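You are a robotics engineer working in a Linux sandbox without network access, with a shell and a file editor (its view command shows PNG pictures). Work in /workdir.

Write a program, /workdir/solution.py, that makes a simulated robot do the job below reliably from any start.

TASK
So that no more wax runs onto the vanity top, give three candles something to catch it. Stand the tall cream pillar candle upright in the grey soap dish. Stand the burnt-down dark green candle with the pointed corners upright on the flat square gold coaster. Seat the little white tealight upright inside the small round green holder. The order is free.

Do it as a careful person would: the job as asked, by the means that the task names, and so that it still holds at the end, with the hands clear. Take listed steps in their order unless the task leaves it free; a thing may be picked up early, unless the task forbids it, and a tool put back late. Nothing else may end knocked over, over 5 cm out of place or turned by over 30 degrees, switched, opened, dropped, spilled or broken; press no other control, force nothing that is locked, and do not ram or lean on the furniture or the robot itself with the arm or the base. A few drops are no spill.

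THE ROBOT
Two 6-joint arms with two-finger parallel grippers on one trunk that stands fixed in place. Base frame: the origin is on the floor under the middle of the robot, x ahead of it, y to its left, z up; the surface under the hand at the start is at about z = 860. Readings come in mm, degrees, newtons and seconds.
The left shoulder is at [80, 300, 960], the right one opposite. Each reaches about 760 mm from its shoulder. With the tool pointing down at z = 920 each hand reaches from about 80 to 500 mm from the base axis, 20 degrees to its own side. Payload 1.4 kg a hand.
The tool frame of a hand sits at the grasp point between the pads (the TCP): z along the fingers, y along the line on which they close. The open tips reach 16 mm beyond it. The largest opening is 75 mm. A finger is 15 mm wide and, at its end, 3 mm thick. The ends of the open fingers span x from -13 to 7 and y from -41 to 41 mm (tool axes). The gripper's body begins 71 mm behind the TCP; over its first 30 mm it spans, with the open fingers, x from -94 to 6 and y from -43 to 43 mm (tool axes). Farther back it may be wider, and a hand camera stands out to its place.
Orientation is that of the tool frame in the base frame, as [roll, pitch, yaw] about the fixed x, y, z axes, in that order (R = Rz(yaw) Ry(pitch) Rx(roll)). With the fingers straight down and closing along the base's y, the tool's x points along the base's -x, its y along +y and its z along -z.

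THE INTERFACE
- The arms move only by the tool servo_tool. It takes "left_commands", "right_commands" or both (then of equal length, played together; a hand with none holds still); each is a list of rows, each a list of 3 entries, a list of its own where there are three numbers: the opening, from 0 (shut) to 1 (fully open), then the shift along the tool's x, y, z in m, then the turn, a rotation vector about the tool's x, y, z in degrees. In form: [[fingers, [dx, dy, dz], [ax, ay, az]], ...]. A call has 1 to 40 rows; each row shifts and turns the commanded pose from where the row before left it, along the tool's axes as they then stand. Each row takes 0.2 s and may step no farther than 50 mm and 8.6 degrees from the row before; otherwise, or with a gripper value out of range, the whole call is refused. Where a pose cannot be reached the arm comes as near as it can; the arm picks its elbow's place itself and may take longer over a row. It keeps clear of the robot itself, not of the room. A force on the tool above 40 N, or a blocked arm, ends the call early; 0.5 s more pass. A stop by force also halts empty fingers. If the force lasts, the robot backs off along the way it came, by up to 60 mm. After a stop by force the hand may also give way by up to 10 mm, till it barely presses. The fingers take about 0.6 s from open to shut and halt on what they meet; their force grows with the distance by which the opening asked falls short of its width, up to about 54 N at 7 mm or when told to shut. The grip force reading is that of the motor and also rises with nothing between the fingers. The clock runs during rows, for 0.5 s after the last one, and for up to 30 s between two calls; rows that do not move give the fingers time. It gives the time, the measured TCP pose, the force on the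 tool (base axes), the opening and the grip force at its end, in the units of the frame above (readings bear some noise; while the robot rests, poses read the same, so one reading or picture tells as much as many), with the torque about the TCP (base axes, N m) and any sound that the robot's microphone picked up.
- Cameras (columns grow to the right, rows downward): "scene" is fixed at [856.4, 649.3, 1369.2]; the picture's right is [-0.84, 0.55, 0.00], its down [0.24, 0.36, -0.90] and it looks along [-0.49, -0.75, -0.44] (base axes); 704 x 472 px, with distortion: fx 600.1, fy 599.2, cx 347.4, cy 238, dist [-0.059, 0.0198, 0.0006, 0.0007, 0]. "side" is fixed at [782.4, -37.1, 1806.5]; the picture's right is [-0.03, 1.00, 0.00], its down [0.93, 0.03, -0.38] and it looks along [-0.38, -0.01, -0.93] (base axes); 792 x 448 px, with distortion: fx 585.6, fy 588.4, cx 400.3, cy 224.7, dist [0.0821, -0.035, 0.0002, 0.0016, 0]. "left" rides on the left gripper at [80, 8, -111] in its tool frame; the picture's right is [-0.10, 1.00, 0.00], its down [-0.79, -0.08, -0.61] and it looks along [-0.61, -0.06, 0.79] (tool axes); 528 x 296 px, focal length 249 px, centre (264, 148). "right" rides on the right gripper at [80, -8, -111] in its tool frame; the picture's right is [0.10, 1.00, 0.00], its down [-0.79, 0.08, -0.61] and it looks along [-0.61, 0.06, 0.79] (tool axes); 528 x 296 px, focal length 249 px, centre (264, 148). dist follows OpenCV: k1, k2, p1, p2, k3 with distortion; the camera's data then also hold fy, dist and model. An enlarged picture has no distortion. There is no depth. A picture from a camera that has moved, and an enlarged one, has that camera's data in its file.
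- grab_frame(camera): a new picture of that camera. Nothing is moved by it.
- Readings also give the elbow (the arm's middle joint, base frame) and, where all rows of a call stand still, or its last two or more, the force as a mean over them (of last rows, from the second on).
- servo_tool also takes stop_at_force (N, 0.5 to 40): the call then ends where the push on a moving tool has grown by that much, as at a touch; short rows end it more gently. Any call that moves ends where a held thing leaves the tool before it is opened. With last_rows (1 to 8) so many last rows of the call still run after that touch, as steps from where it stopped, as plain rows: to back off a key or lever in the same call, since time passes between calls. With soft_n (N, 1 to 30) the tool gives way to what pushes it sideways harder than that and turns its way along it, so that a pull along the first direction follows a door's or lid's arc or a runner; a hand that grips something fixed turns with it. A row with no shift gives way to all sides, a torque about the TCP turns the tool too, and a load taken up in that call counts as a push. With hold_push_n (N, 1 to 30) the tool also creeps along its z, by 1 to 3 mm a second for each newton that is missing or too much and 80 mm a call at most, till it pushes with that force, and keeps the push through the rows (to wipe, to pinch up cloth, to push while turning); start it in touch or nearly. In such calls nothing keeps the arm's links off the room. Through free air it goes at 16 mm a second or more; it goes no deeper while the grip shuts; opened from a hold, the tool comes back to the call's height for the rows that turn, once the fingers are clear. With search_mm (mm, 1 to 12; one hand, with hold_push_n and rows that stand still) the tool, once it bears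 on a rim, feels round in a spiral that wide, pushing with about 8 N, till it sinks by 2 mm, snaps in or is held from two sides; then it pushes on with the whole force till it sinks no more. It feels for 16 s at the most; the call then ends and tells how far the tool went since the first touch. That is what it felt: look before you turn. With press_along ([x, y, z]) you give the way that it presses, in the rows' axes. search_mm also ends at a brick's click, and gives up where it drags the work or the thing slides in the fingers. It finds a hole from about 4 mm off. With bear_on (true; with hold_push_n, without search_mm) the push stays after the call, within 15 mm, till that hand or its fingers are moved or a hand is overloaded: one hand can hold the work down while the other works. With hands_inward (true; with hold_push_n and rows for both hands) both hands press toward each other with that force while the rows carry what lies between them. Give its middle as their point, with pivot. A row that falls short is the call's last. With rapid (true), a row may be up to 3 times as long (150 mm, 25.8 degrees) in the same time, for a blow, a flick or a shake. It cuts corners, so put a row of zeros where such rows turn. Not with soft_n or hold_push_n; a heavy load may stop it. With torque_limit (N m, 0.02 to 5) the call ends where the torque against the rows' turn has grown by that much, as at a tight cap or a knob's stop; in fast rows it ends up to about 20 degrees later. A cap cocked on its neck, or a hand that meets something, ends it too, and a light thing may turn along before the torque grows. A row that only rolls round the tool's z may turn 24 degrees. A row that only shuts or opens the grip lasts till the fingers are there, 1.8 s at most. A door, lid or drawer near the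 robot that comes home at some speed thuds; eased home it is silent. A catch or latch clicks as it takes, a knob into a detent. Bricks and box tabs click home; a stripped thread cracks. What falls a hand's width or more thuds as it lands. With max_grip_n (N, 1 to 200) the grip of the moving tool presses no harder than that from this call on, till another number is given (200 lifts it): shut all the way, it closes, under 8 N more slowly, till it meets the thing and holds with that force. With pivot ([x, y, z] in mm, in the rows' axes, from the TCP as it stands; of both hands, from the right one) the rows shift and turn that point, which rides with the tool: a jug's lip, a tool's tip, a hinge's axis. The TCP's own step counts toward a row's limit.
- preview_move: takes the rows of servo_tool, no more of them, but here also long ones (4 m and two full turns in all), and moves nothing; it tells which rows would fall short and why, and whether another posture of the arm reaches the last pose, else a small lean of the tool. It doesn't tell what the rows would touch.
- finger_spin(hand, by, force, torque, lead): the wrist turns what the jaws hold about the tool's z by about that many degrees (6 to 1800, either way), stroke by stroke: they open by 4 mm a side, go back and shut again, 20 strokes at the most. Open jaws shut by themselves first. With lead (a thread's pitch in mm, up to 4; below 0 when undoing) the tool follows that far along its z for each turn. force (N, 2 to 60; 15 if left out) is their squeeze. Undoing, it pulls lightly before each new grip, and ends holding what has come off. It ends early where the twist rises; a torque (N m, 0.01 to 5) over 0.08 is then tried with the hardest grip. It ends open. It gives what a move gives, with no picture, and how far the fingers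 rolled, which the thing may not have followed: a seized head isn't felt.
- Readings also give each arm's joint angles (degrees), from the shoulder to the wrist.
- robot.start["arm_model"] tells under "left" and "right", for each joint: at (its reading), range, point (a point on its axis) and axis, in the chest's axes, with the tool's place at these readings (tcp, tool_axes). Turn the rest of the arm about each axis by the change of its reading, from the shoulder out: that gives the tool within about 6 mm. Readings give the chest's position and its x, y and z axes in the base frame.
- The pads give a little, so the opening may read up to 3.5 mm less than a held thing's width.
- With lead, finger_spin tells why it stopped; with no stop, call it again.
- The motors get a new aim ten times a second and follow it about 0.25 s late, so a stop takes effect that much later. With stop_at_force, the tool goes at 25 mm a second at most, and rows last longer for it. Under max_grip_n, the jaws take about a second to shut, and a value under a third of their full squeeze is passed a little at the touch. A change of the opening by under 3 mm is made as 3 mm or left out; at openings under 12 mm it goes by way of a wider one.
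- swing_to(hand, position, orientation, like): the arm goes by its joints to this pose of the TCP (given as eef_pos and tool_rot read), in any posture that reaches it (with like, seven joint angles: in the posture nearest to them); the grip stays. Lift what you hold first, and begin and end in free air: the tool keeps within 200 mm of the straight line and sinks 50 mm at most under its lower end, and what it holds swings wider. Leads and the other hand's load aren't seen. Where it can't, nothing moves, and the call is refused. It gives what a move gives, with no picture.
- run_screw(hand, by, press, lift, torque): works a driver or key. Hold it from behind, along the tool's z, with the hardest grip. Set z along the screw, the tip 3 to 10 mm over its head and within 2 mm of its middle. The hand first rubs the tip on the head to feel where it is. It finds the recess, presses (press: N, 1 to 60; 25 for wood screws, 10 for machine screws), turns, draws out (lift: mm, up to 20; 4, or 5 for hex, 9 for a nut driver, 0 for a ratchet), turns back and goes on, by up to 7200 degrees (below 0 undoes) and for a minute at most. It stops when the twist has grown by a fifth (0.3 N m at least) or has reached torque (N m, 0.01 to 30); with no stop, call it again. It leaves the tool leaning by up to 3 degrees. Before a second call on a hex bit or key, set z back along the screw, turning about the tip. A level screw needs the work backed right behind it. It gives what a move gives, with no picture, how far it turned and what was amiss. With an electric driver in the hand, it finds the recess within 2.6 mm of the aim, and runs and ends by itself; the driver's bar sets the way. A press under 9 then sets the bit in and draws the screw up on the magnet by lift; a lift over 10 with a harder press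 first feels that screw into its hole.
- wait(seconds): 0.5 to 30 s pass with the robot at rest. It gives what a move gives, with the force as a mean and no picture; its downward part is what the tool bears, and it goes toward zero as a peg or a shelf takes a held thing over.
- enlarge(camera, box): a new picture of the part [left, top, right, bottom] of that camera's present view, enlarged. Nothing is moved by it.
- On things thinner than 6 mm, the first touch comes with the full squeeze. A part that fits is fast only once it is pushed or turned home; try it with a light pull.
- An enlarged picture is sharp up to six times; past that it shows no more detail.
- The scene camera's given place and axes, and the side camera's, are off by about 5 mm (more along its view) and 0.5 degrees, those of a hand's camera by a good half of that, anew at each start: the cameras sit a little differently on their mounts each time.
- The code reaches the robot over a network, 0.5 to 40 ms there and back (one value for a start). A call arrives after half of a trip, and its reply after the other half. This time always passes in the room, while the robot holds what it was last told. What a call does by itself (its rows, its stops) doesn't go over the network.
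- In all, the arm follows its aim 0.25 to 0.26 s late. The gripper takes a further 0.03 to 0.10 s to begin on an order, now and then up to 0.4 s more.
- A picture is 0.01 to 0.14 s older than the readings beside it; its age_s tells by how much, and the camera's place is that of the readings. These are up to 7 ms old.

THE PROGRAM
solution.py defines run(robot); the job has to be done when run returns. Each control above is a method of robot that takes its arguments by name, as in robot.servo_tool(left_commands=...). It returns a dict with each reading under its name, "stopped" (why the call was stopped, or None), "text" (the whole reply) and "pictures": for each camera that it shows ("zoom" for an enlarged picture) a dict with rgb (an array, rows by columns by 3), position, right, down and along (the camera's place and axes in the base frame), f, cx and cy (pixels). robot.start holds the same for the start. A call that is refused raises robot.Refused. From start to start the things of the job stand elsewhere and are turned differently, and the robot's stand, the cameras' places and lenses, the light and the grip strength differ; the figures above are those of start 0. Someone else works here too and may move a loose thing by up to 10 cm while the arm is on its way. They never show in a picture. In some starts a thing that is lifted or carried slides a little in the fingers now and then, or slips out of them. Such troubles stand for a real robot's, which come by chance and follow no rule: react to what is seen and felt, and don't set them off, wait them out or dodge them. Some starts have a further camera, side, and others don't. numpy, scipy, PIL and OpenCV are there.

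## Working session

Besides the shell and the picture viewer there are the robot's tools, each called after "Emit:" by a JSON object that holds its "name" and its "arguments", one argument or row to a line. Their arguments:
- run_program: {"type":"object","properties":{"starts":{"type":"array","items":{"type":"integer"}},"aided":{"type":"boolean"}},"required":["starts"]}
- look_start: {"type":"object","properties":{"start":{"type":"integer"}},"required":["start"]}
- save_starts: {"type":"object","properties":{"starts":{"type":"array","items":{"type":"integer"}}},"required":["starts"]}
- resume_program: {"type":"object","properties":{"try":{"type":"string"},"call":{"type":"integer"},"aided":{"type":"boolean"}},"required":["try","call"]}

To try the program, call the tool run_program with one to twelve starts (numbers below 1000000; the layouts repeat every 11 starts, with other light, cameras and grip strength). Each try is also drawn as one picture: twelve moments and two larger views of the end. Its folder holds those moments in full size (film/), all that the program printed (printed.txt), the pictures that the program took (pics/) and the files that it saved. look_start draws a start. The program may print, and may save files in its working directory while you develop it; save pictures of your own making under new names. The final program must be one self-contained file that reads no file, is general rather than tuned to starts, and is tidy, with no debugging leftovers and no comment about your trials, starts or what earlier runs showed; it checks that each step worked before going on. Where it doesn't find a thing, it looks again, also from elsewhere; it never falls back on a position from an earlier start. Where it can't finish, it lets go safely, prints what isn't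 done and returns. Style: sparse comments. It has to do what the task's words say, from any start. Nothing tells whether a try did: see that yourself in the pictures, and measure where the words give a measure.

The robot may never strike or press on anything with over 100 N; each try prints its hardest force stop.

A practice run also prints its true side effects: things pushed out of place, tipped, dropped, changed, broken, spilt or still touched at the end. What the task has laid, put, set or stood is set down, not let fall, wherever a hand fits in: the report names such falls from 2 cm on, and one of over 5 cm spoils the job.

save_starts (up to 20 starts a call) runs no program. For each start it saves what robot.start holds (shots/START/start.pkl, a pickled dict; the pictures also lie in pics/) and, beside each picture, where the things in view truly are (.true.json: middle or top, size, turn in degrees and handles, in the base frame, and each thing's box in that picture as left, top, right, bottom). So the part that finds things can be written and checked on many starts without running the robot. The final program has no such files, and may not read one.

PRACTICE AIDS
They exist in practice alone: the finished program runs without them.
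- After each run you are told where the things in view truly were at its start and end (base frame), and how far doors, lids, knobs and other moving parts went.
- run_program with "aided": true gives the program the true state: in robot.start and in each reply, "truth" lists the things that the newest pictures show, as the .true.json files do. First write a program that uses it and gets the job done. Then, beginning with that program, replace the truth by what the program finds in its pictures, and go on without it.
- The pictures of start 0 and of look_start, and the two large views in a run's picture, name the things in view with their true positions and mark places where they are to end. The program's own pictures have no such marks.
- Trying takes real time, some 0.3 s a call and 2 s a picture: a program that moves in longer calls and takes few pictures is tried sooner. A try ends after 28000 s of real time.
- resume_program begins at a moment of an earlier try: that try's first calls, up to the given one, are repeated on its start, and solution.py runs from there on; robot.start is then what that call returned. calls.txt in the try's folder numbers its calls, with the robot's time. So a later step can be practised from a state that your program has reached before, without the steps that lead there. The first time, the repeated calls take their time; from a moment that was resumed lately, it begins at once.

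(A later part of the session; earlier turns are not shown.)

```bash
cd /workdir; cat src/b_robot.py | head -420
```

```text
class Eyes:
    """Takes pictures and keeps the belief up to date with them."""

    def __init__(self, robot):
        pictures = robot.start["pictures"]
        self.robot = robot
        self.lenses = {camera: View(camera, picture) for camera, picture in pictures.items()}
        self.fixed = [camera for camera in pictures if camera not in HANDS]
        self.belief = Belief([*SHAPES, *self.fixed, *(h + part for h in HANDS for part in ("", " fingers", " joints"))])
        for camera in self.fixed:
            self.belief.put(camera, camera_pose(pictures[camera]), [0.5, 0.5, 0.5, 7, 7, 7])
        for hand in HANDS:
            self.belief.put(hand, np.eye(4), [1, 1, 1, 4, 4, 4])
            self.belief.put(hand + " joints", np.eye(4), [1, 1, 1, 2, 2, 2])
            self.belief.put(hand + " fingers", np.eye(4), [0.4, 0.4, 0.4, 2.5, 2, 4], hand)
            self.belief.mount[hand] = inverse(tool_pose(robot.start, hand)) @ camera_pose(pictures[hand])

    def take(self, camera, corners=None):
        if corners is None:
            picture = self.robot.grab_frame(camera=camera)["pictures"][camera]
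        else:
            picture = self.robot.enlarge(camera=camera, box=corners)["pictures"]["zoom"]
        if camera in HANDS:
            self.belief.reading[camera] = camera_pose(picture) @ inverse(self.belief.mount[camera])
        return View(camera, picture)

    def distance(self, name, camera):
        return norm(self.belief.seen_from(camera, [name])[:3, 3])

    def in_sight(self, name, camera):
        """The pixels of a thing's expected outline, if enough of it should show."""
        lens, shape, pose = self.lenses[camera], self.belief.shapes[name], self.belief.seen_from(camera, [name])
        if apply(pose, shape.points)[:, 2].min() < 20:
            return None
        points = apply(pose, lens.outline(shape, pose, 40)[0])
        pixels = lens.pixels(points)
        visible = lens.shows(pixels) & ~self.belief.hidden(name, camera, points)
        return pixels if visible.mean() > 0.35 else None

    def take_of(self, camera, outlines):
        """A picture of these outlines, enlarged as far as is useful."""
        size, pixels = self.lenses[camera].size, np.vstack(outlines)
        low, high = pixels.min(0).clip(0), np.minimum(pixels.max(0), size)
        share = max(((high - low + 60) / size).max(), 0.25)
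        if share > 0.7:
            return self.take(camera)
        corner = np.clip((low + high - share * size) / 2, 0, size * (1 - share))
        return self.take(camera, [int(v) for v in (*corner, *(corner + share * size))])

    def best_match(self, name, view, expected):
        belief, shape = self.belief, self.belief.shapes[name]
        pose, parent, like = belief.pose[name], belief.parent[name], view.likeness(shape)
        freedom = SLID if parent else MOVED + 0.7 * ASTRAY * (view.camera in HANDS)

        def match_from(start):
            match = belief.match(name, view, like, start, freedom)
            # Edges alone will do for a thing where it is expected, as it may lie in shadow.
            if match and not (expected and norm(match.step[3:6]) < 4):
                return match._replace(quality=match.quality * min(1, match.colour / 0.5))
            return match

        def merit(match):
            change = norm(match.step[:3]) / 400 + norm(match.step[3:6]) / 400
            return match.quality * min(1, match.cover + 0.5) - min(change, 0.1)

        best = match_from(NONE)
        if best and best.quality > 0.8:
            return best
        if parent:
            down = -belief.world(parent)[2, :3]
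            starts = [np.r_[0, 0, 0, down * depth] for depth in (-6, 8, 16, 26)]
        else:
            turns = sorted(np.arange(-shape.period / 2, shape.period / 2, 15), key=abs) or [0]
            poses = belief.scan(name, view, like, pose[:2, 3] + [[-55], [55]],
                                [rot(UP * t) @ pose[:3, :3] for t in turns], pose[2, 3], 2 + shape.period // 120)
            starts = [step_between(pose, other) for other in poses]
        return max(filter(None, [best, *map(match_from, starts)]), key=merit, default=None)

    def locate(self, name, view, expected=True):
        match = self.best_match(name, view, expected)
        if not match or match.quality < 0.55 or match.quality * match.cover < 0.25:
            return False
        loose, spread = self.belief.explain(view, match)
        # It takes a clear match to overturn what was believed.
        if (loose or not expected) and (match.quality < 0.68 or match.quality * match.cover < 0.35):
            return False
        self.belief.absorb(view, match, loose, spread)
        return True

    def find_fingers(self, hand):
        """Measure how the hand's camera sits relative to its fingers."""
        name, view = hand + " fingers", self.take(hand)
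        match = self.belief.match(name, view, view.likeness(self.belief.shapes[name]), NONE, NONE)
        if match and match.quality > 0.5:
            self.belief.absorb(view, match)

    def look(self, names, cameras=None):
        """Update these things from the cameras that should see them; gives those that were seen."""
        names, seen = [name for name in names if name in self.belief.pose], set()
        for name in names:
            self.belief.loosen(name, 0.1 * SLID if self.belief.parent[name] else 0.005 * MOVED)
        for camera in cameras or [*self.fixed, *HANDS]:
            near = sorted((self.distance(name, camera), name) for name in names)
            outlines = {name: self.in_sight(name, camera) for distance, name in near
                        if camera in self.fixed or distance < (450 if name in seen else 700)}
            outlines = {name: pixels for name, pixels in outlines.items() if pixels is not None}
            if outlines:
                view = self.take_of(camera, list(outlines.values()))
                seen.update(name for name in outlines if self.locate(name, view))
        return seen

    def search(self, name, view, everywhere):
        """Look for a thing in a whole picture, and confirm it in an enlarged one."""
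        belief, shape = self.belief, SHAPES[name]
        area = AREA if everywhere else belief.pose[name][:2, 3] + [[-130], [130]]
        before = dict(belief.pose), belief.cov.copy()
        like = view.likeness(shape)
        rotations = [rot(UP * t) for t in np.arange(0, shape.period or 1, 15)]
        candidates = []
        for pose in belief.scan(name, view, like, area, rotations, TABLE, 5):
            belief.put(name, pose, STANDING)
            match = belief.match(name, view, like, NONE, MOVED)
            if match and match.quality > 0.35 and match.colour > 0.3:
                candidates.append((match.quality, nudge(pose, match.step[:6])))
        for _, pose in sorted(candidates, key=lambda c: -c[0])[:2]:
            belief.put(name, pose, STANDING)
            outline = self.in_sight(name, view.camera)
            if outline is not None and self.locate(name, self.take_of(view.camera, [outline]), False):
                return True
        belief.pose, belief.cov = before
        return False


# ---------------------------------------------------------------- arms

class Trouble(Exception):
    pass


def tool_axes(azimuth, tilt):
    """Fingers closing level, pointing tilt away from straight down toward the azimuth."""
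    return rot([0, 0, azimuth]) @ rot([0, -tilt, 0]) @ np.diag([-1.0, 1.0, -1.0])


def upright(point, yaw):
    return frame(rot(UP * yaw), point)


def drawn_back(pose, back, up):
    ahead = np.cross(pose[:3, 1], UP)
    return shifted(pose, up * UP - back * ahead / norm(ahead))


def between(A, B, share):
    return nudge(A, share * step_between(A, B))


def legs(A, B, length):
    count = int(norm(B[:3, 3] - A[:3, 3]) / length) + 1
    return [between(A, B, (k + 1) / count) for k in range(count)]


class Arm:
    """Moves the true grasp point. The joints are soft, so each command also makes up for the last miss."""

    def __init__(self, robot, belief, hand):
        self.robot, self.belief, self.hand = robot, belief, hand
        self.model = {key: np.array(value) for key, value in robot.start["arm_model"][hand].items()}
        self.side = 1 if hand == "left" else -1
        self.base = np.array([60.0, 300.0 * self.side, 960.0])
        self.command = self.wanted = tool_pose(robot.start, hand)
        self.opening, self.load = 1.0, None
        self.note(robot.start)

    def slopes(self, angles):
        """How the tool turns and shifts, in its own axes, for a degree of each driven joint."""
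        model, link, hinges = self.model, np.eye(4), []
        for point, axis, turn in zip(model["point"], model["axis"], angles - model["at"]):
            hinges.append((apply(link, point), link[:3, :3] @ axis))
            link = link @ frame(rot(axis * turn), point - rot(axis * turn) @ point)
        tool = link @ frame(model["tool_axes"].T, model["tcp"])
        R, tcp = tool[:3, :3], tool[:3, 3]
        return np.array([np.r_[axis @ R, np.radians(np.cross(axis, tcp - point)) @ R]
                         for point, axis in hinges[:2] + hinges[3:]]).T

    def note(self, reply):
        self.gap, self.squeeze = reply[self.hand + "_finger_gap"], reply[self.hand + "_finger_force"]
        self.belief.read(self.hand, tool_pose(reply, self.hand), self.slopes(reply[self.hand + "_joint angles"]))
        self.belief.shapes[self.hand + " fingers"] = fingers(max(self.gap, 0))

    def pose(self):
        return self.belief.world(self.hand + " fingers")

    def reading_at(self, pose):
        return pose @ inverse(self.belief.pose[self.hand] @ self.belief.pose[self.hand + " fingers"])

    def azimuth_to(self, point):
        return heading(point - self.base)

    def reaches(self, pose):
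        pose = self.reading_at(pose)
        wrist = apply(pose, np.array([-43.3, 0, -166.4])) - self.base
        out = np.r_[wrist[:2], 0] / norm(wrist[:2])
        pitch = np.arctan2(pose[:3, 2] @ out, -pose[2, 2])
        ahead, above = norm(wrist[:2]) - 20 - 74 * np.sin(pitch), wrist[2] + 74 * np.cos(pitch)
        span = np.hypot(ahead, above)
        if not 150 < span < 504 or abs(wrap(heading(pose[:3, 1]) - 90 - heading(out))) > 85:
            return False
        forearm = np.arctan2(above, ahead) - np.arccos((252.2 ** 2 + span ** 2 - 264 ** 2) / (2 * 252.2 * span))
        return abs(np.degrees(forearm - pitch) + 76) < 83

    def send(self, rows, command, **options):
        lag = step_between(self.belief.reading[self.hand], self.command)
        reply = self.robot.servo_tool(**{self.hand + "_commands": rows}, **options)
        self.note(reply)
        self.command = command
        if reply["stopped"]:
            self.command = self.wanted = self.belief.reading[self.hand]
            raise Trouble(f"the {self.hand} arm stopped: {reply['stopped']}")
        if "out of reach" in reply["text"]:
            # The robot has cut the command short, and goes on from there.
            self.wanted = self.belief.reading[self.hand]
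            self.command = nudge(self.wanted, lag)

    def drive(self, command, pace):
        step = step_between(self.command, command)
        count = min(int(max(norm(step[3:]) / pace, norm(step[:3]) / min(6, pace / 2))) + 1, 40)
        axes = [between(self.command, command, k / count)[:3, :3] for k in range(count)]
        self.send([[self.opening, (step[3:] @ R / count / 1000).tolist(), (step[:3] @ R / count).tolist()]
                   for R in axes], command)

    def move(self, pose, pace):
        wanted = self.reading_at(pose)
        lead = step_between(self.wanted, self.command) + 0.6 * step_between(self.belief.reading[self.hand], self.wanted)
        self.wanted = wanted
        self.drive(nudge(wanted, lead.clip([-5, -5, -5, -20, -20, -22], [5, 5, 5, 20, 20, 45])), pace)

    def swing(self, pose):
        """A long move through free air."""
        self.wanted = self.reading_at(pose)
        self.drive(self.wanted, 30)

    def follow(self, pose, pace, leg=40):
        for end in legs(self.pose(), pose, leg):
            self.move(end, pace)

    def bear(self, newtons):
        """Lead the command by as much as this weight will pull the hand down and in."""
        out = (self.pose()[:3, 3] - self.base) * [1, 1, 0]
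        lever, out = norm(out), out / norm(out)
        sag = newtons * (lever / 550) ** 2 * np.r_[0.7 * np.cross(out, UP), 2.6 * out + 6 * UP]
        self.belief.loosen(self.hand, abs(newtons) * np.repeat([0.25, 0.6], 3))
        self.drive(nudge(self.command, sag), 6)

    def settle(self, pose, level, vertical, tries=6):
        for _ in range(tries):
            miss = step_between(self.pose(), pose)
            if norm(miss[3:5]) < level and abs(miss[5]) < vertical and norm(miss[:3]) < max(1, level / 2):
                return True
            self.move(pose, 4)
        return False

    def set_gap(self, gap, **options):
        self.opening = gap / 75
        self.send([[self.opening, [0, 0, 0], [0, 0, 0]]] * 3, self.command, **options)

    def balls(self, gap):
        """The hand as balls [x, y, z, radius] in the tool's axes."""
        half = gap / 2
        points = np.vstack([box((-6, 7), (-half - 3, half + 3), (16,)),
                            box((-25, 7), (-half - 7, half + 7), (-11,)),
                            box((-50, 7), (-half - 16, half + 16), (-33,)),
                            box((-80, -37, 6), (-half - 26, half + 26), (-55,)),
                            box((-94, -44, 6), (-60, -30, 0, 30, 60), (-71, -101, -150))])
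        camera = np.array([[80, 8 * self.side, -111, 18], [45, 4 * self.side, -111, 10]])
        return np.vstack([np.c_[points, np.zeros(len(points))], camera])


# ---------------------------------------------------------------- the job

Job = namedtuple("Job", "candle catcher floor width weight opening force tilts back rise lift play")
JOBS = [
    Job("pillar candle", "soap dish", floor=9, width=68, weight=3.7, opening=75, force=200, tilts=range(33, 62, 3),
        back=80, rise=15, lift=60, play=(18, 7)),
    Job("green candle", "coaster", floor=2, width=61, weight=0.9, opening=75, force=40, tilts=range(30, 57, 2),
        back=60, rise=55, lift=36, play=(6, 6)),
    Job("tealight", "holder", floor=8, width=38, weight=0.2, opening=58, force=15, tilts=range(15, 52, 3),
        back=25, rise=55, lift=45, play=(5, 5)),
]


class Worker:
    def __init__(self, robot):
        self.eyes = Eyes(robot)
        self.belief = self.eyes.belief
        self.arms = [Arm(robot, self.belief, hand) for hand in HANDS]
        self.troubles = (Trouble, robot.Refused)
        self.lost = set(SHAPES)

    def place_of(self, name):
        return self.belief.world(name)[:3, 3]

    def yaw_of(self, name):
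        return heading(self.belief.world(name)[:3, 0])

    # ---- room to move

    def clearance(self, arm, pose, gap, skip=()):
        """The least distance from the hand and its load, at this pose, to the things on the top."""
        balls = arm.balls(gap)
        if arm.load:
            points = apply(self.grip_of(arm), SHAPES[arm.load].points)
            balls = np.vstack([balls, np.c_[points, np.zeros(len(points))]])
        points, least = apply(pose, balls[:, :3]), np.inf
        for name, shape in SHAPES.items():
            if name in self.belief.pose and name != arm.load and name not in skip:
                x, y, z = apply(inverse(self.belief.world(name)), points).T
                apart = np.hypot((np.hypot(x, y) - shape.radius).clip(0), (z - shape.height).clip(0))
                least = min(least, (apart - balls[:, 3]).min())
        return least

    @staticmethod
    def camera_height(pose):
        return apply(pose, np.array([80, 0, -111]))[2] - 15 - TABLE

    def route(self, arm, goal, margin):
        """The lowest way to the goal, over or round what stands between."""
        start = arm.pose()
        across = np.cross(UP, goal[:3, 3] - start[:3, 3])
        across /= norm(across) + 1e-9
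        options = itertools.product(range(0, 200, 10), (0, 45, -45, 90, -90) if arm.load else (0,))
        best, most = [goal], -np.inf
        for lift, detour in sorted(options, key=lambda o: o[0] + abs(o[1]) / 4):
            level = min(start[2, 3], goal[2, 3]) + lift
            a, b = (shifted(end, UP * max(0, level - end[2, 3])) for end in (start, goal))
            way = [a, shifted(between(a, b, 0.5), across * detour), b] if detour else [a, b]
            poses = [between(p, q, t) for p, q in zip(way, way[1:]) for t in np.linspace(0, 1, 16)]
            if all(arm.reaches(pose) for pose in poses[1:]):
                room = min(self.clearance(arm, pose, arm.gap) for pose in poses)
                if room > most + 0.5:
                    best, most = way + [goal], room
                if room > margin:
                    break
        return [q for p, q in zip([start] + best, best) if norm(step_between(p, q)) > 1]

    def travel(self, arm, goal):
        for pose in self.route(arm, goal, 35):
            arm.swing(pose)

    def park(self, arm, azimuth=30, x=300, y=330, tilt=35):
        self.travel(arm, frame(tool_axes(-arm.side * azimuth, tilt), [x, arm.side * y, TABLE + 210]))

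    # ---- finding things

    def prepare(self):
        for arm in self.arms:
            arm.swing(shifted(arm.pose(), [-20, 0, 130]))
            self.park(arm)
            self.eyes.find_fingers(arm.hand)

    def search(self, cameras, everywhere):
        for camera in cameras:
            if self.lost:
                view = self.eyes.take(camera)
                self.lost -= {name for name in sorted(self.lost) if self.eyes.search(name, view, everywhere)}
        # A catcher that shows nowhere else is still under its candle.
        self.lost -= {job.catcher for job in JOBS if self.is_over(job, 15)}

    def survey(self):
        """Make sure of all things: where they were last, else anywhere, else from other viewpoints."""
        missing = set(SHAPES) - self.eyes.look(SHAPES)
        self.lost = set(missing)
        self.search([*self.eyes.fixed, *HANDS], True)
        viewpoints = ((0, 300, 300, 20), (50, 380, 250, 40), (10, 420, 130, 35), (30, 250, 250, 10))
        for viewpoint, arm in itertools.product(viewpoints, self.arms):
            if self.lost:
                self.park(arm, *viewpoint)
                self.lost -= self.eyes.look(SHAPES, [*self.eyes.fixed, arm.hand])
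                self.search([arm.hand, *self.eyes.fixed], True)
                self.park(arm)
        self.eyes.look(sorted(missing - self.lost))

    def require(self, *names):
        for name in self.lost.intersection(names):
            raise Trouble(f"the {name} is not in sight")

    # ---- planning

    @staticmethod
    def grasp_pose(job, azimuth, tilt, spot):
        R = tool_axes(azimuth, tilt)
        if job.candle == "tealight":
            # The tips can't follow it into the holder, so they take it by its upper half.
            on_axis, lowest = R @ [1, 0, 16], R @ [6.7, 0, 16]
            return frame(R, spot + [-on_axis[0], -on_axis[1], 7 - lowest[2]])
        if job.candle == "green candle":
            return drawn_back(frame(R, spot), 5, 26)
        return frame(R, spot + UP * 75)

    @staticmethod
    def stand_off(job, pose, share=1.0):
        return drawn_back(pose, share * job.back, share * job.rise)

    def skew(self, job, yaw, name):
        """How far from square to the named thing this yaw is, where that matters."""
        return abs(wrap(yaw - self.yaw_of(name), 90)) if SHAPES[job.candle].period else 0

    def pose_cost(self, arm, job, pose, skip):
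        """How awkward a grasp or release at this pose is, with its ways in and out."""
        way = [self.stand_off(job, pose, share) for share in (0, 0.3, 0.6, 1)]
        if self.camera_height(pose) < 7 or not all(arm.reaches(p) for p in way + [drawn_back(pose, 12, job.lift)]):
            return np.inf
        room = min(self.clearance(arm, p, job.opening, skip) for p in way)
        twist = wrap(heading(pose[:3, 1]) - 90 - arm.azimuth_to(pose[:3, 3]))
        return np.inf if room < 4 else 1.5 * max(0, 25 - room) + 0.15 * abs(twist)

    def best_pose(self, arm, job, tilt, spot, square_to, most_skew):
        """The cheapest grasp of a candle at this spot, as (cost, azimuth)."""
```

```bash
cd /workdir; cat src/b_robot.py | tail -n +421; cat src/z_dbg.py; cat dev/mk.sh; ls runs* tries* 2>/dev/null | head -50; ls
```

```text
        options = [(np.inf, 0)]
        for azimuth in arm.azimuth_to(spot) + np.arange(-72, 73, 3):
            skew = self.skew(job, azimuth, square_to)
            if skew <= most_skew:
                pose = self.grasp_pose(job, azimuth, tilt, spot)
                options.append((self.pose_cost(arm, job, pose, (job.candle, square_to)) + 0.8 * skew, azimuth))
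        return min(options)

    def seat(self, job):
        return self.place_of(job.catcher) + UP * job.floor

    def plan(self, job):
        """The arm, azimuth and tilt that serve best for both taking and setting down."""
        options = []
        for arm, tilt in itertools.product(self.arms, job.tilts):
            taking, azimuth = self.best_pose(arm, job, tilt, self.place_of(job.candle), job.candle, 12)
            if taking < np.inf:
                # A little less tilt should do as well, since the readings are not yet exact.
                putting = [self.best_pose(arm, job, t, self.seat(job), job.catcher, 30)[0] for t in (tilt, tilt - 3)]
                options.append((taking + putting[0] + tilt + 15 * (putting[1] == np.inf), arm, azimuth, tilt))
        cost, *plan = min(options, key=lambda o: o[0], default=[np.inf])
        if cost == np.inf:
            raise Trouble(f"no hand has room and reach for the {job.candle}")
        return plan

    # ---- picking

    def approach(self, arm, job, azimuth, tilt):
        """Bring the open fingers round the candle, looking again at each stage."""
        planned = self.belief.world(job.candle)

        def grasp(cameras):
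            seen = self.eyes.look([job.candle], cameras) or self.eyes.look([job.candle])
            change = step_between(planned, self.belief.world(job.candle))
            if not seen or norm(change[3:5]) > 20 or self.skew(job, heading(planned[:3, 0]), job.candle) > 8:
                raise Trouble(f"the {job.candle} is no longer where it was")
            return self.grasp_pose(job, azimuth, tilt, self.place_of(job.candle))

        self.travel(arm, shifted(self.stand_off(job, self.grasp_pose(job, azimuth, tilt, planned[:3, 3])), UP * 15))
        self.eyes.look(SHAPES, [*self.eyes.fixed, arm.hand])
        arm.set_gap(job.opening)
        for share in (1, 0.55, 0):
            pose = grasp([arm.hand])
            if self.clearance(arm, self.stand_off(job, pose, share), job.opening, (job.candle,)) < 2:
                raise Trouble(f"something is in the way to the {job.candle}")
            arm.follow(self.stand_off(job, pose, share), 8, 25)
            arm.settle(self.stand_off(job, pose, share), 1.2, 3)
        arm.settle(grasp([arm.hand]), 1.5, 2, 10)

    def grip_of(self, arm):
        return inverse(arm.pose()) @ self.belief.world(arm.load)

    def grip(self, arm, job):
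        arm.set_gap(0, max_grip_n=job.force)
        if abs(arm.gap + 0.08 * arm.squeeze - job.width) > 7:
            raise Trouble(f"the fingers missed the {job.candle}")
        arm.load = job.candle
        # The squeeze centres the candle between the pads and squares it to them.
        held = self.grip_of(arm)
        if SHAPES[job.candle].period:
            held = held @ upright(NONE[:3], wrap(heading(held[1, :3]), 90))
        held[1, 3] = 0
        self.belief.put(job.candle, self.belief.pose[arm.hand + " fingers"] @ held, GRIPPED, arm.hand)
        self.belief.shapes[job.candle] = SHAPES[job.candle].squeezed(held[1, :3], 0.066 * arm.squeeze / job.width)
        self.eyes.look([job.candle], [arm.hand])

    @staticmethod
    def holds(arm, job):
        return arm.gap > job.width - 22 and arm.squeeze > 3

    def watch(self, arm, job, cameras=None):
        """Check by feel and sight how the load sits in the fingers, and where its catcher is now."""
        if not self.holds(arm, job):
            raise Trouble(f"the {job.candle} slipped out")
        self.lost = {job.catcher} - self.eyes.look([job.catcher, job.candle], cameras)
        if cameras:
            self.lost -= self.eyes.look(self.lost)
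        self.search([*self.eyes.fixed, *HANDS], False)

    def lift(self, arm, job):
        held, lifted = self.grip_of(arm), drawn_back(arm.pose(), 10, 24)
        arm.bear(job.weight)
        arm.follow(lifted, 5, 14)
        arm.settle(lifted, 4, 5)
        self.watch(arm, job)
        if norm(self.grip_of(arm)[:3, 3] - held[:3, 3]) > SHAPES[job.candle].height / 6 + 3:
            raise Trouble(f"the {job.candle} slid in the fingers")

    # ---- placing

    def hand_for(self, arm, pose):
        """The hand's pose that gives its load this one."""
        return pose @ inverse(self.grip_of(arm))

    def release_yaw(self, arm, job):
        now, options = self.yaw_of(job.candle), []
        for yaw in now + np.arange(-120, 121, 2):
            cost = self.pose_cost(arm, job, self.hand_for(arm, upright(self.seat(job), yaw)), (job.catcher,))
            options.append((cost + 0.8 * self.skew(job, yaw, job.catcher) + 0.03 * abs(yaw - now), yaw))
        cost, yaw = min(options)
        if cost == np.inf:
            raise Trouble(f"the {job.catcher} is out of this grip's reach")
        return yaw

    def carry(self, arm, job, goal):
        """Take the candle to this pose, making up for any sliding; False if its catcher is moved meanwhile."""
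        seat = self.seat(job)
        way = [pose @ self.grip_of(arm) for pose in [arm.pose(), *self.route(arm, self.hand_for(arm, goal), 13)]]
        for a, b in zip(way, way[1:]):
            for pose in legs(a, b, 40):
                arm.move(self.hand_for(arm, pose), 12)
                self.watch(arm, job, [arm.hand])
                arm.settle(self.hand_for(arm, pose), 8, 6)
                if norm(self.seat(job) - seat) > 20:
                    return False
        return True

    def offset(self, job):
        """The candle's foot from its seat, in the catcher's axes."""
        return apply(inverse(self.belief.world(job.catcher)), self.place_of(job.candle)) - UP * job.floor

    def is_over(self, job, reach):
        return {job.candle, job.catcher} <= set(self.belief.pose) and norm(self.offset(job)[:2]) < reach

    def line_up(self, arm, job, yaw):
        """Centre the candle just over the catcher's rim; False if the catcher was moved."""
        over = UP * (SHAPES[job.catcher].height - job.floor + 8)
        tolerance = 0.8 if job.candle == "tealight" else 1.3
        for _ in range(5):
            self.watch(arm, job)
            self.require(job.catcher)
            x, y, z = self.offset(job) - over
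            if np.hypot(x, y) > 25:
                return False
            if np.hypot(x, y) < tolerance and abs(z) < 4 and lean_of(self.belief.world(job.candle)) < 2:
                break
            arm.settle(self.hand_for(arm, upright(self.seat(job) + over, yaw)), 0.6 * tolerance, 2.5)
        return True

    def lower(self, arm, pose):
        """Lower the load to this pose, or until it bears on something near it."""
        goal = self.hand_for(arm, pose)
        arm.follow(shifted(goal, UP * 3), 3, 8)
        for _ in range(6):
            if arm.pose()[2, 3] < goal[2, 3] + 0.7:
                break
            arm.move(goal, 2)

    def place(self, arm, job):
        rim = SHAPES[job.catcher].height
        for _ in range(5):
            yaw = self.release_yaw(arm, job)
            above = upright(self.seat(job) + UP * (max(rim, 10) - job.floor + 15), yaw)
            if not (self.carry(arm, job, above) and self.line_up(arm, job, yaw)):
                continue
            depth = -2.0
            if job.candle == "tealight":
                tips = apply(arm.pose(), np.array([6.7, 0, 16]))[2] - self.place_of(job.candle)[2]
                depth = max(0, rim + 1 - tips - job.floor)
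            self.lower(arm, upright(self.seat(job) + UP * depth, yaw))
            self.watch(arm, job)
            x, y, z = self.offset(job)
            if abs(x) < job.play[0] - 2 and abs(y) < job.play[1] - 2 and z < max(depth, 0) + 4:
                return self.let_go(arm, job)
            arm.follow(shifted(arm.pose(), UP * (rim - job.floor + 15 - z)), 5, 14)
        raise Trouble(f"the {job.candle} won't go in")

    def let_go(self, arm, job):
        level = self.seat(job)[2] if self.is_over(job, max(job.play) + 3) else TABLE
        self.belief.put(job.candle, upright([*self.place_of(job.candle)[:2], level], self.yaw_of(job.candle)), SET_DOWN)
        self.belief.shapes[job.candle] = SHAPES[job.candle]
        arm.load = None

    def set_aside(self, arm, job, origin):
        """Stand the load on the nearest free spot on the way back to where it came from."""
        here = self.belief.world(job.candle)
        for share in np.linspace(0, 1, 21):
            spot = between(upright([*here[:2, 3], TABLE], self.yaw_of(job.candle)), origin, share)
            if self.pose_cost(arm, job, self.hand_for(arm, spot), ()) < 35:
                if not share or self.carry(arm, job, shifted(spot, UP * 20)):
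                    break
        else:
            spot = shifted(here, UP * (TABLE - apply(here, SHAPES[job.candle].points)[:, 2].min()))
        self.lower(arm, shifted(spot, -2 * UP))

    def withdraw(self, arm, job):
        for _ in range(3):
            arm.set_gap(job.opening)
            if arm.gap > job.opening - 6:
                break
            # The tips are caught inside a rim.
            arm.set_gap(job.width)
            arm.follow(shifted(arm.pose(), UP * 4), 2)
        start = arm.pose()
        arm.wanted = self.belief.reading[arm.hand]
        if job.candle != "pillar candle":
            start = shifted(start, UP * 12)
            arm.follow(start, 5)
        arm.follow(self.stand_off(job, start), 10, 30)
        self.eyes.look([job.catcher, job.candle], [arm.hand])

    # ---- the whole

    def is_done(self, job):
        if self.lost & {job.candle, job.catcher}:
            return False
        x, y, z = self.offset(job)
        return (abs(x) < job.play[0] and abs(y) < job.play[1] and abs(z) < 4
                and lean_of(self.belief.world(job.candle)) < 7)

    def tries(self, step, *arguments):
        try:
            step(*arguments)
            return True
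        except self.troubles as trouble:
            print(f"Hitch: {trouble}")
            return False

    def attempt(self, job):
        """One try at a job; it always ends with the hand empty and parked."""
        self.require(job.catcher, job.candle)
        arm, azimuth, tilt = self.plan(job)
        origin = upright([*self.place_of(job.candle)[:2], TABLE], self.yaw_of(job.candle))
        if self.tries(self.approach, arm, job, azimuth, tilt):
            all(self.tries(step, arm, job) for step in (self.grip, self.lift, self.place))
        if arm.load and self.holds(arm, job):
            self.tries(self.set_aside, arm, job, origin)
        if arm.load:
            self.let_go(arm, job)
        for _ in range(3):
            if self.tries(self.withdraw, arm, job) and self.tries(arm.set_gap, 75) and self.tries(self.park, arm):
                break
        self.eyes.look([job.catcher, job.candle])

    def work(self):
        self.prepare()
        self.survey()
        for job in [job for job in JOBS for _ in range(2)] * 3:
            if not self.is_done(job) and self.tries(self.attempt, job):
                self.survey()


def run(robot):
    worker = Worker(robot)
    worker.tries(worker.work)
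    for job in JOBS:
        print(("Done" if worker.is_done(job) else "NOT done") + f": the {job.candle} onto the {job.catcher}")


# ======== development only
import pickle, time, traceback
np.set_printoptions(precision=1, suppress=True, linewidth=200)
TN={'pillar candle':'pillar candle','soap dish':'soap dish','green candle':'burnt-down candle','coaster':'candle coaster','tealight':'tealight','holder':'tealight holder'}
DBG={'log':[],'obs':[],'tiles':[],'truth':{},'out':open('trace.txt','w'),'n':0,'clock':0}
NOSIDE=lambda s:int(round(abs(s['pictures']['scene']['position'][0])*10))%2==0
def dprint(*a): print(*a,file=DBG['out'],flush=True)
def overlay(rgb,px,m,tol,text='',size=200):
    c=(px.max(0)+px.min(0))/2;r=(px.max(0)-px.min(0)).max()*.66+3;k=size/2/r
    A=np.array([[k,0,size/2-c[0]*k+(k-1)/2],[0,k,size/2-c[1]*k+(k-1)/2]])
    im=cv2.warpAffine(np.ascontiguousarray(rgb),A,(size,size),flags=cv2.INTER_LINEAR)
    if m is not None:
      res=((m.targets-px)*m.normals).sum(1)
      for u,t,w,e in zip(px,m.targets,m.weights,res):
        f=lambda p:tuple(np.round(((p-c)*k+size/2-.5)*16).astype(int))
        g=abs(e)<tol and w>.5*m.weights.max()
        cv2.circle(im,f(u),14,(0,255,255) if g else (255,0,0),-1,cv2.LINE_AA,4)
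    for i,l in enumerate(text.split('\n')):
        cv2.putText(im,l,(3,12+13*i),0,.4,(0,0,0),3);cv2.putText(im,l,(3,12+13*i),0,.4,(255,255,255),1)
    return im
class Rec:
    def __init__(s,robot):
        s.r=robot;s.start=robot.start
        if NOSIDE(robot.start): s.start={**s.start,'pictures':{c:p for c,p in s.start['pictures'].items() if c!='side'}};print('side camera dropped')
        s.Refused=robot.Refused;DBG['log'].append(('start',{},robot.start));s.tr(robot.start)
    def tr(s,r):
        for t in r.get('truth') or []:
            if 'centre' in t: DBG['truth'][t['name']]=t
        DBG['clock']=r.get('clock',DBG['clock'])
    def __getattr__(s,k):
        def f(**kw):
            r=getattr(s.r,k)(**kw);DBG['log'].append((k,kw,{**r,'pictures':{c:{a:b for a,b in p.items() if a!='rgb'} for c,p in r.get('pictures',{}).items()}}));DBG['n']+=1;s.tr(r)
            if k=='servo_tool' and (r['stopped'] or 'short' in r['text'] or 'reach' in r['text'] or 'sound' in r['text']):
                dprint('   TEXT',[l for l in r['text'].split('\n') if not l.startswith(('left_','right_','chest','clock'))])
            return r
        return f
def _wrap(cls,name,after=None,before=None):
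    old=getattr(cls,name)
    def new(self,*a,**k):
        if before: before(self,*a,**k)
        r=old(self,*a,**k)
        if after: after(self,r,*a,**k)
        return r
    setattr(cls,name,new)
def _tile(b,name,view,m,text):
    sh=b.shapes[name]
    if m is None:
        px=view.pixels(apply(inverse(b.eye(view.camera))@b.world(name),sh.points)).clip(-200,900);tol=0
    else:
        px=view.pixels(apply(b.seen_from(view.camera,m.names,m.step),m.points));tol=np.hypot(1.3*sh.slack*m.scale,.6)
    DBG['tiles'].append(overlay(view.rgb.clip(0,255).astype(np.uint8),px,m,tol,'t%d c%d %s\n%s'%(len(DBG['tiles']),DBG['n'],view.camera,text)))
def _bm(self,m,name,view,*a):
    DBG['m']=m;DBG['moved']=None;DBG['was']=self.belief.world(name)
    _tile(self.belief,name,view,m,name[:6]+(' q%.2f c%.2f'%(m.quality,m.cover) if m else ' none'))
_wrap(Eyes,'best_match',_bm)
def _ex(self,r,view,m): DBG['moved']=r[0] and ('HANDOFF' if r[0] in HANDS else 'MOVED')
_wrap(Belief,'explain',_ex)
def _ab(self,r,view,m,*a):
    if m.names[0] not in SHAPES:
        dprint('   fingers',m.names[0],'q%.2f'%m.quality,step_between(np.eye(4),self.pose[m.names[0]]))
_wrap(Belief,'absorb',_ab,lambda self,view,m,*a:m.names[0] in SHAPES or _tile(self,m.names[0],view,m,'q%.2f'%m.quality))
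def _loc(self,ok,name,view,*a):
    m=DBG['m'];b=self.belief;W=b.world(name);t=DBG['truth'].get(TN[name]);e=''
    if t and 'foot_top_z' in t:
        mid=apply(W,np.array([0,0,t['size'][2]/2]));e='err %s tilt %s'%(mid-t['centre'],t['tilt'])
    if ok: DBG['obs'].append(dict(n=DBG['n'],name=name,cam=view.camera,rel=b.seen_from(view.camera,[name],np.zeros(6)),W=W,held=b.parent[name],q=m.quality,cover=m.cover,truth=t,good=apply(np.eye(4),m.points)))
    dprint('   t%d c%d see %-6s %-5s'%(len(DBG['tiles'])-1,DBG['n'],name[:6],view.camera),'q%.2f c%.2f k%.1f'%(m.quality,m.cover,m.colour) if m else 'none','ok' if ok else 'FAIL',DBG['moved'] or '',W[:3,3],'yaw%.0f lean%.1f'%(heading(W[:3,0]),lean_of(W)),'d%.1f'%norm(W[:3,3]-DBG['was'][:3,3]),e,
           ('H %s'%step_between(np.eye(4),b.pose[view.camera])) if view.camera in HANDS and ok else '')
_wrap(Eyes,'locate',_loc)
def _send(self,r,rows,*a,**k):
    rep=DBG['log'][-1][2];rd=self.belief.reading[self.hand]
    dprint('  c%d %.0fs mv %s n%d at'%(DBG['n'],DBG['clock'],self.hand[0],len(rows)),self.pose()[:3,3],'miss',step_between(self.wanted,rd),'lead',step_between(self.wanted,self.command)[3:],'gap',self.gap,rep[self.hand+'_finger_force'],'F',rep[self.hand+'_contact_force'])
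_wrap(Arm,'send',_send)
for _n in [k for k in ('prepare','survey','attempt','approach','grip','lift','carry','line_up','lower','let_go','withdraw','park','stand_up','set_aside') if hasattr(Worker,k)]:
    _wrap(Worker,_n,None,lambda self,*a,_n=_n,**k:dprint('#',_n,*[getattr(x,'candle',getattr(x,'hand',x[:3,3] if isinstance(x,np.ndarray) else x)) for x in a]))
_wrap(Worker,'plan',lambda self,r,job:dprint('# plan',*[getattr(x,'hand',x) for x in r]))
_wrap(Worker,'is_done',lambda self,r,job:dprint('# done?',job.candle,r,*((self.offset(job),'lean %.1f'%lean_of(self.belief.world(job.candle))) if job.candle in self.belief.pose and job.catcher in self.belief.pose else ())))
_wrap(Worker,'prepare',None,lambda self:DBG.update(w=self))
_wrap(Eyes,'search',lambda self,r,name,view,e:dprint('   search',name,view.camera,r))
_ti=Trouble.__init__
def _tinit(self,*a): _ti(self,*a);dprint('# TROUBLE',*a)
Trouble.__init__=_tinit
_run=run
def run(robot):
    t0=time.process_time()
    try: _run(Rec(robot))
    except Exception: traceback.print_exc();dprint(traceback.format_exc())
    print('calls',DBG['n'],'pics',sum(l[0] in('grab_frame','enlarge') for l in DBG['log']),'clock',DBG['clock'],'cpu %.0f'%(time.process_time()-t0))
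    DBG['log'][0]=('start',{},{**robot.start,'pictures':{c:{a:b for a,b in p.items() if a!='rgb'} for c,p in robot.start['pictures'].items()}});pickle.dump(DBG['log'],open('log.pkl','wb'))
    if 'w' in DBG:
        for h in HANDS: dprint('joints',h,step_between(np.eye(4),DBG['w'].belief.pose[h+' joints']))
    pickle.dump(DBG['obs'],open('obs.pkl','wb'))
    pickle.dump([cv2.imencode('.jpg',t,[1,92])[1] for t in DBG['tiles']],open('tiles.pkl','wb'))
cd /workdir/src
if [ "$1" = final ]; then cat a_vision.py b_robot.py > ../solution.py; else cat a_vision.py b_robot.py z_dbg.py > ../solution.py; fi
python -m py_compile ../solution.py && wc -l ../solution.py
runs:
002_start0
003_start4
004_start17
004_start2
004_start8
005_start11
005_start19
006_start11
007_start1
008_start0
008_start2
008_start3
008_start5
009_start2
009_start3
009_start6
009_start9
__pycache__
dev
pics
runs
shots
solution.py
src
src_v1
start0
```

```bash
cd /workdir/dev; python tr.py 009_start6; grep -n "# lower\|# let_go\|# line_up" ../runs/009_start*/trace.txt; cat tr.py; df -h /workdir | tail -1
```

```text
13  t4 c10 green scene q0.60 c1.00 k0.6 FAIL MOVED [609.1 -35. 860.] yaw162 lean0.0 d0.0 err [9.1 -3. 0.] 
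34 # attempt pillar candle
35 # plan left -15.707133498924884 33
135 # attempt green candle
136 # plan right -0.5801000258053683 40
169  t80 c112 green scene q0.74 c0.68 k0.8 ok HANDOFF [590.2 -29.2 881.3] yaw-1 lean2.7 d4.5 err [0.8 8.1 2.3] tilt 1 
171  search coaster scene False
173  search coaster left True
177  search coaster scene False
179  search coaster left True
249 # attempt tealight
250 # plan right 17.499097854272204 15
391 joints left [-0.6 0.1 -0.3 0.6 -0.6 -2.2]
392 joints right [-0.4 0.1 0.1 -1.3 -1.9 -1.]
../runs/009_start2/trace.txt:124:# line_up left pillar candle 22.54790657593817
../runs/009_start2/trace.txt:134:# lower left [477.7 364.1 866.8]
../runs/009_start2/trace.txt:148:# let_go left pillar candle
../runs/009_start2/trace.txt:288:# line_up right green candle 0.9302065120336311
../runs/009_start2/trace.txt:324:# lower right [ 538.5 -118.9  859.7]
../runs/009_start2/trace.txt:350:# line_up right green candle -0.7285439557486253
../runs/009_start2/trace.txt:376:# lower right [ 538.6 -118.9  859.7]
../runs/009_start2/trace.txt:390:# let_go right green candle
../runs/009_start2/trace.txt:492:# line_up left tealight 24.878399133048386
../runs/009_start2/trace.txt:507:# lower left [460.6 139.2 884.4]
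../runs/009_start2/trace.txt:515:# let_go left tealight
../runs/009_start3/trace.txt:122:# line_up left pillar candle 13.108187738911392
../runs/009_start3/trace.txt:133:# lower left [410.5 338.6 866.8]
../runs/009_start3/trace.txt:147:# let_go left pillar candle
../runs/009_start3/trace.txt:234:# line_up right green candle -0.15572143634674585
../runs/009_start3/trace.txt:246:# lower right [ 537.9 -122.5  859.6]
../runs/009_start3/trace.txt:258:# let_go right green candle
../runs/009_start3/trace.txt:353:# line_up left tealight 11.605729692362686
../runs/009_start3/trace.txt:376:# lower left [405.3 113.3 885.1]
../runs/009_start3/trace.txt:388:# let_go left tealight
../runs/009_start6/trace.txt:84:# line_up left pillar candle 4.30709036303351
../runs/009_start6/trace.txt:94:# lower left [457.9 222.5 866.9]
../runs/009_start6/trace.txt:108:# let_go left pillar candle
../runs/009_start6/trace.txt:190:# line_up right green candle -0.5798656729962285
../runs/009_start6/trace.txt:211:# lower right [ 542.5 -167.8  860. ]
../runs/009_start6/trace.txt:223:# let_go right green candle
../runs/009_start6/trace.txt:310:# line_up right tealight 23.408809291248833
../runs/009_start6/trace.txt:345:# lower right [404.7  22.6 879.4]
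../runs/009_start6/trace.txt:353:# let_go right tealight
../runs/009_start9/trace.txt:109:# line_up left pillar candle 15.824418228433299
../runs/009_start9/trace.txt:122:# lower left [599.6 387.1 866.7]
../runs/009_start9/trace.txt:137:# let_go left pillar candle
../runs/009_start9/trace.txt:213:# lower right [633.4   9.6 858.9]
../runs/009_start9/trace.txt:223:# let_go right green candle
../runs/009_start9/trace.txt:311:# let_go right green candle
../runs/009_start9/trace.txt:411:# line_up right tealight 16.45927232459557
../runs/009_start9/trace.txt:456:# lower right [492.1  90.6 881.7]
../runs/009_start9/trace.txt:466:# let_go right tealight
../runs/009_start9/trace.txt:556:# line_up right green candle -0.45227867812494793
../runs/009_start9/trace.txt:568:# lower right [ 589.6 -119.2  859.8]
../runs/009_start9/trace.txt:592:# line_up right green candle 0.25020446760012516
../runs/009_start9/trace.txt:606:# lower right [ 589.5 -119.2  859.8]
../runs/009_start9/trace.txt:619:# let_go right green candle
import sys,glob,re
d=glob.glob('/workdir/runs/'+sys.argv[1])[0];L=open(d+'/trace.txt').read().split('\n')
def short(l):
    l=re.sub(r'\s+',' ',l).replace('[ ','[').replace(' ]',']').replace('see ','').replace(' tilt 0','')
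    l=re.sub(r'miss \[\S+ \S+ \S+ ','miss [',l);l=re.sub(r' F \[.*',' ',l) if 'F' not in sys.argv else l
    return l[:190]
if len(sys.argv)==2:
    for i,l in enumerate(L):
        if re.search('TROUBLE|MOVED|HANDOFF|search|^joints|TEXT|# attempt|# plan|Trace',l) and not ('search' in l and i<45): print(i,short(l)[:150])
else:
    a=next(i for i,l in enumerate(L) if re.search(sys.argv[2],l)) if not sys.argv[2].isdigit() else int(sys.argv[2])
    for i in range(a,min(len(L),a+int(sys.argv[3]))):
        if len(sys.argv)<5 or sys.argv[4]=='F' or re.search(sys.argv[4],L[i]): print(i,short(L[i]))
/dev/vda        252G  2.3G   79G   3% /
```

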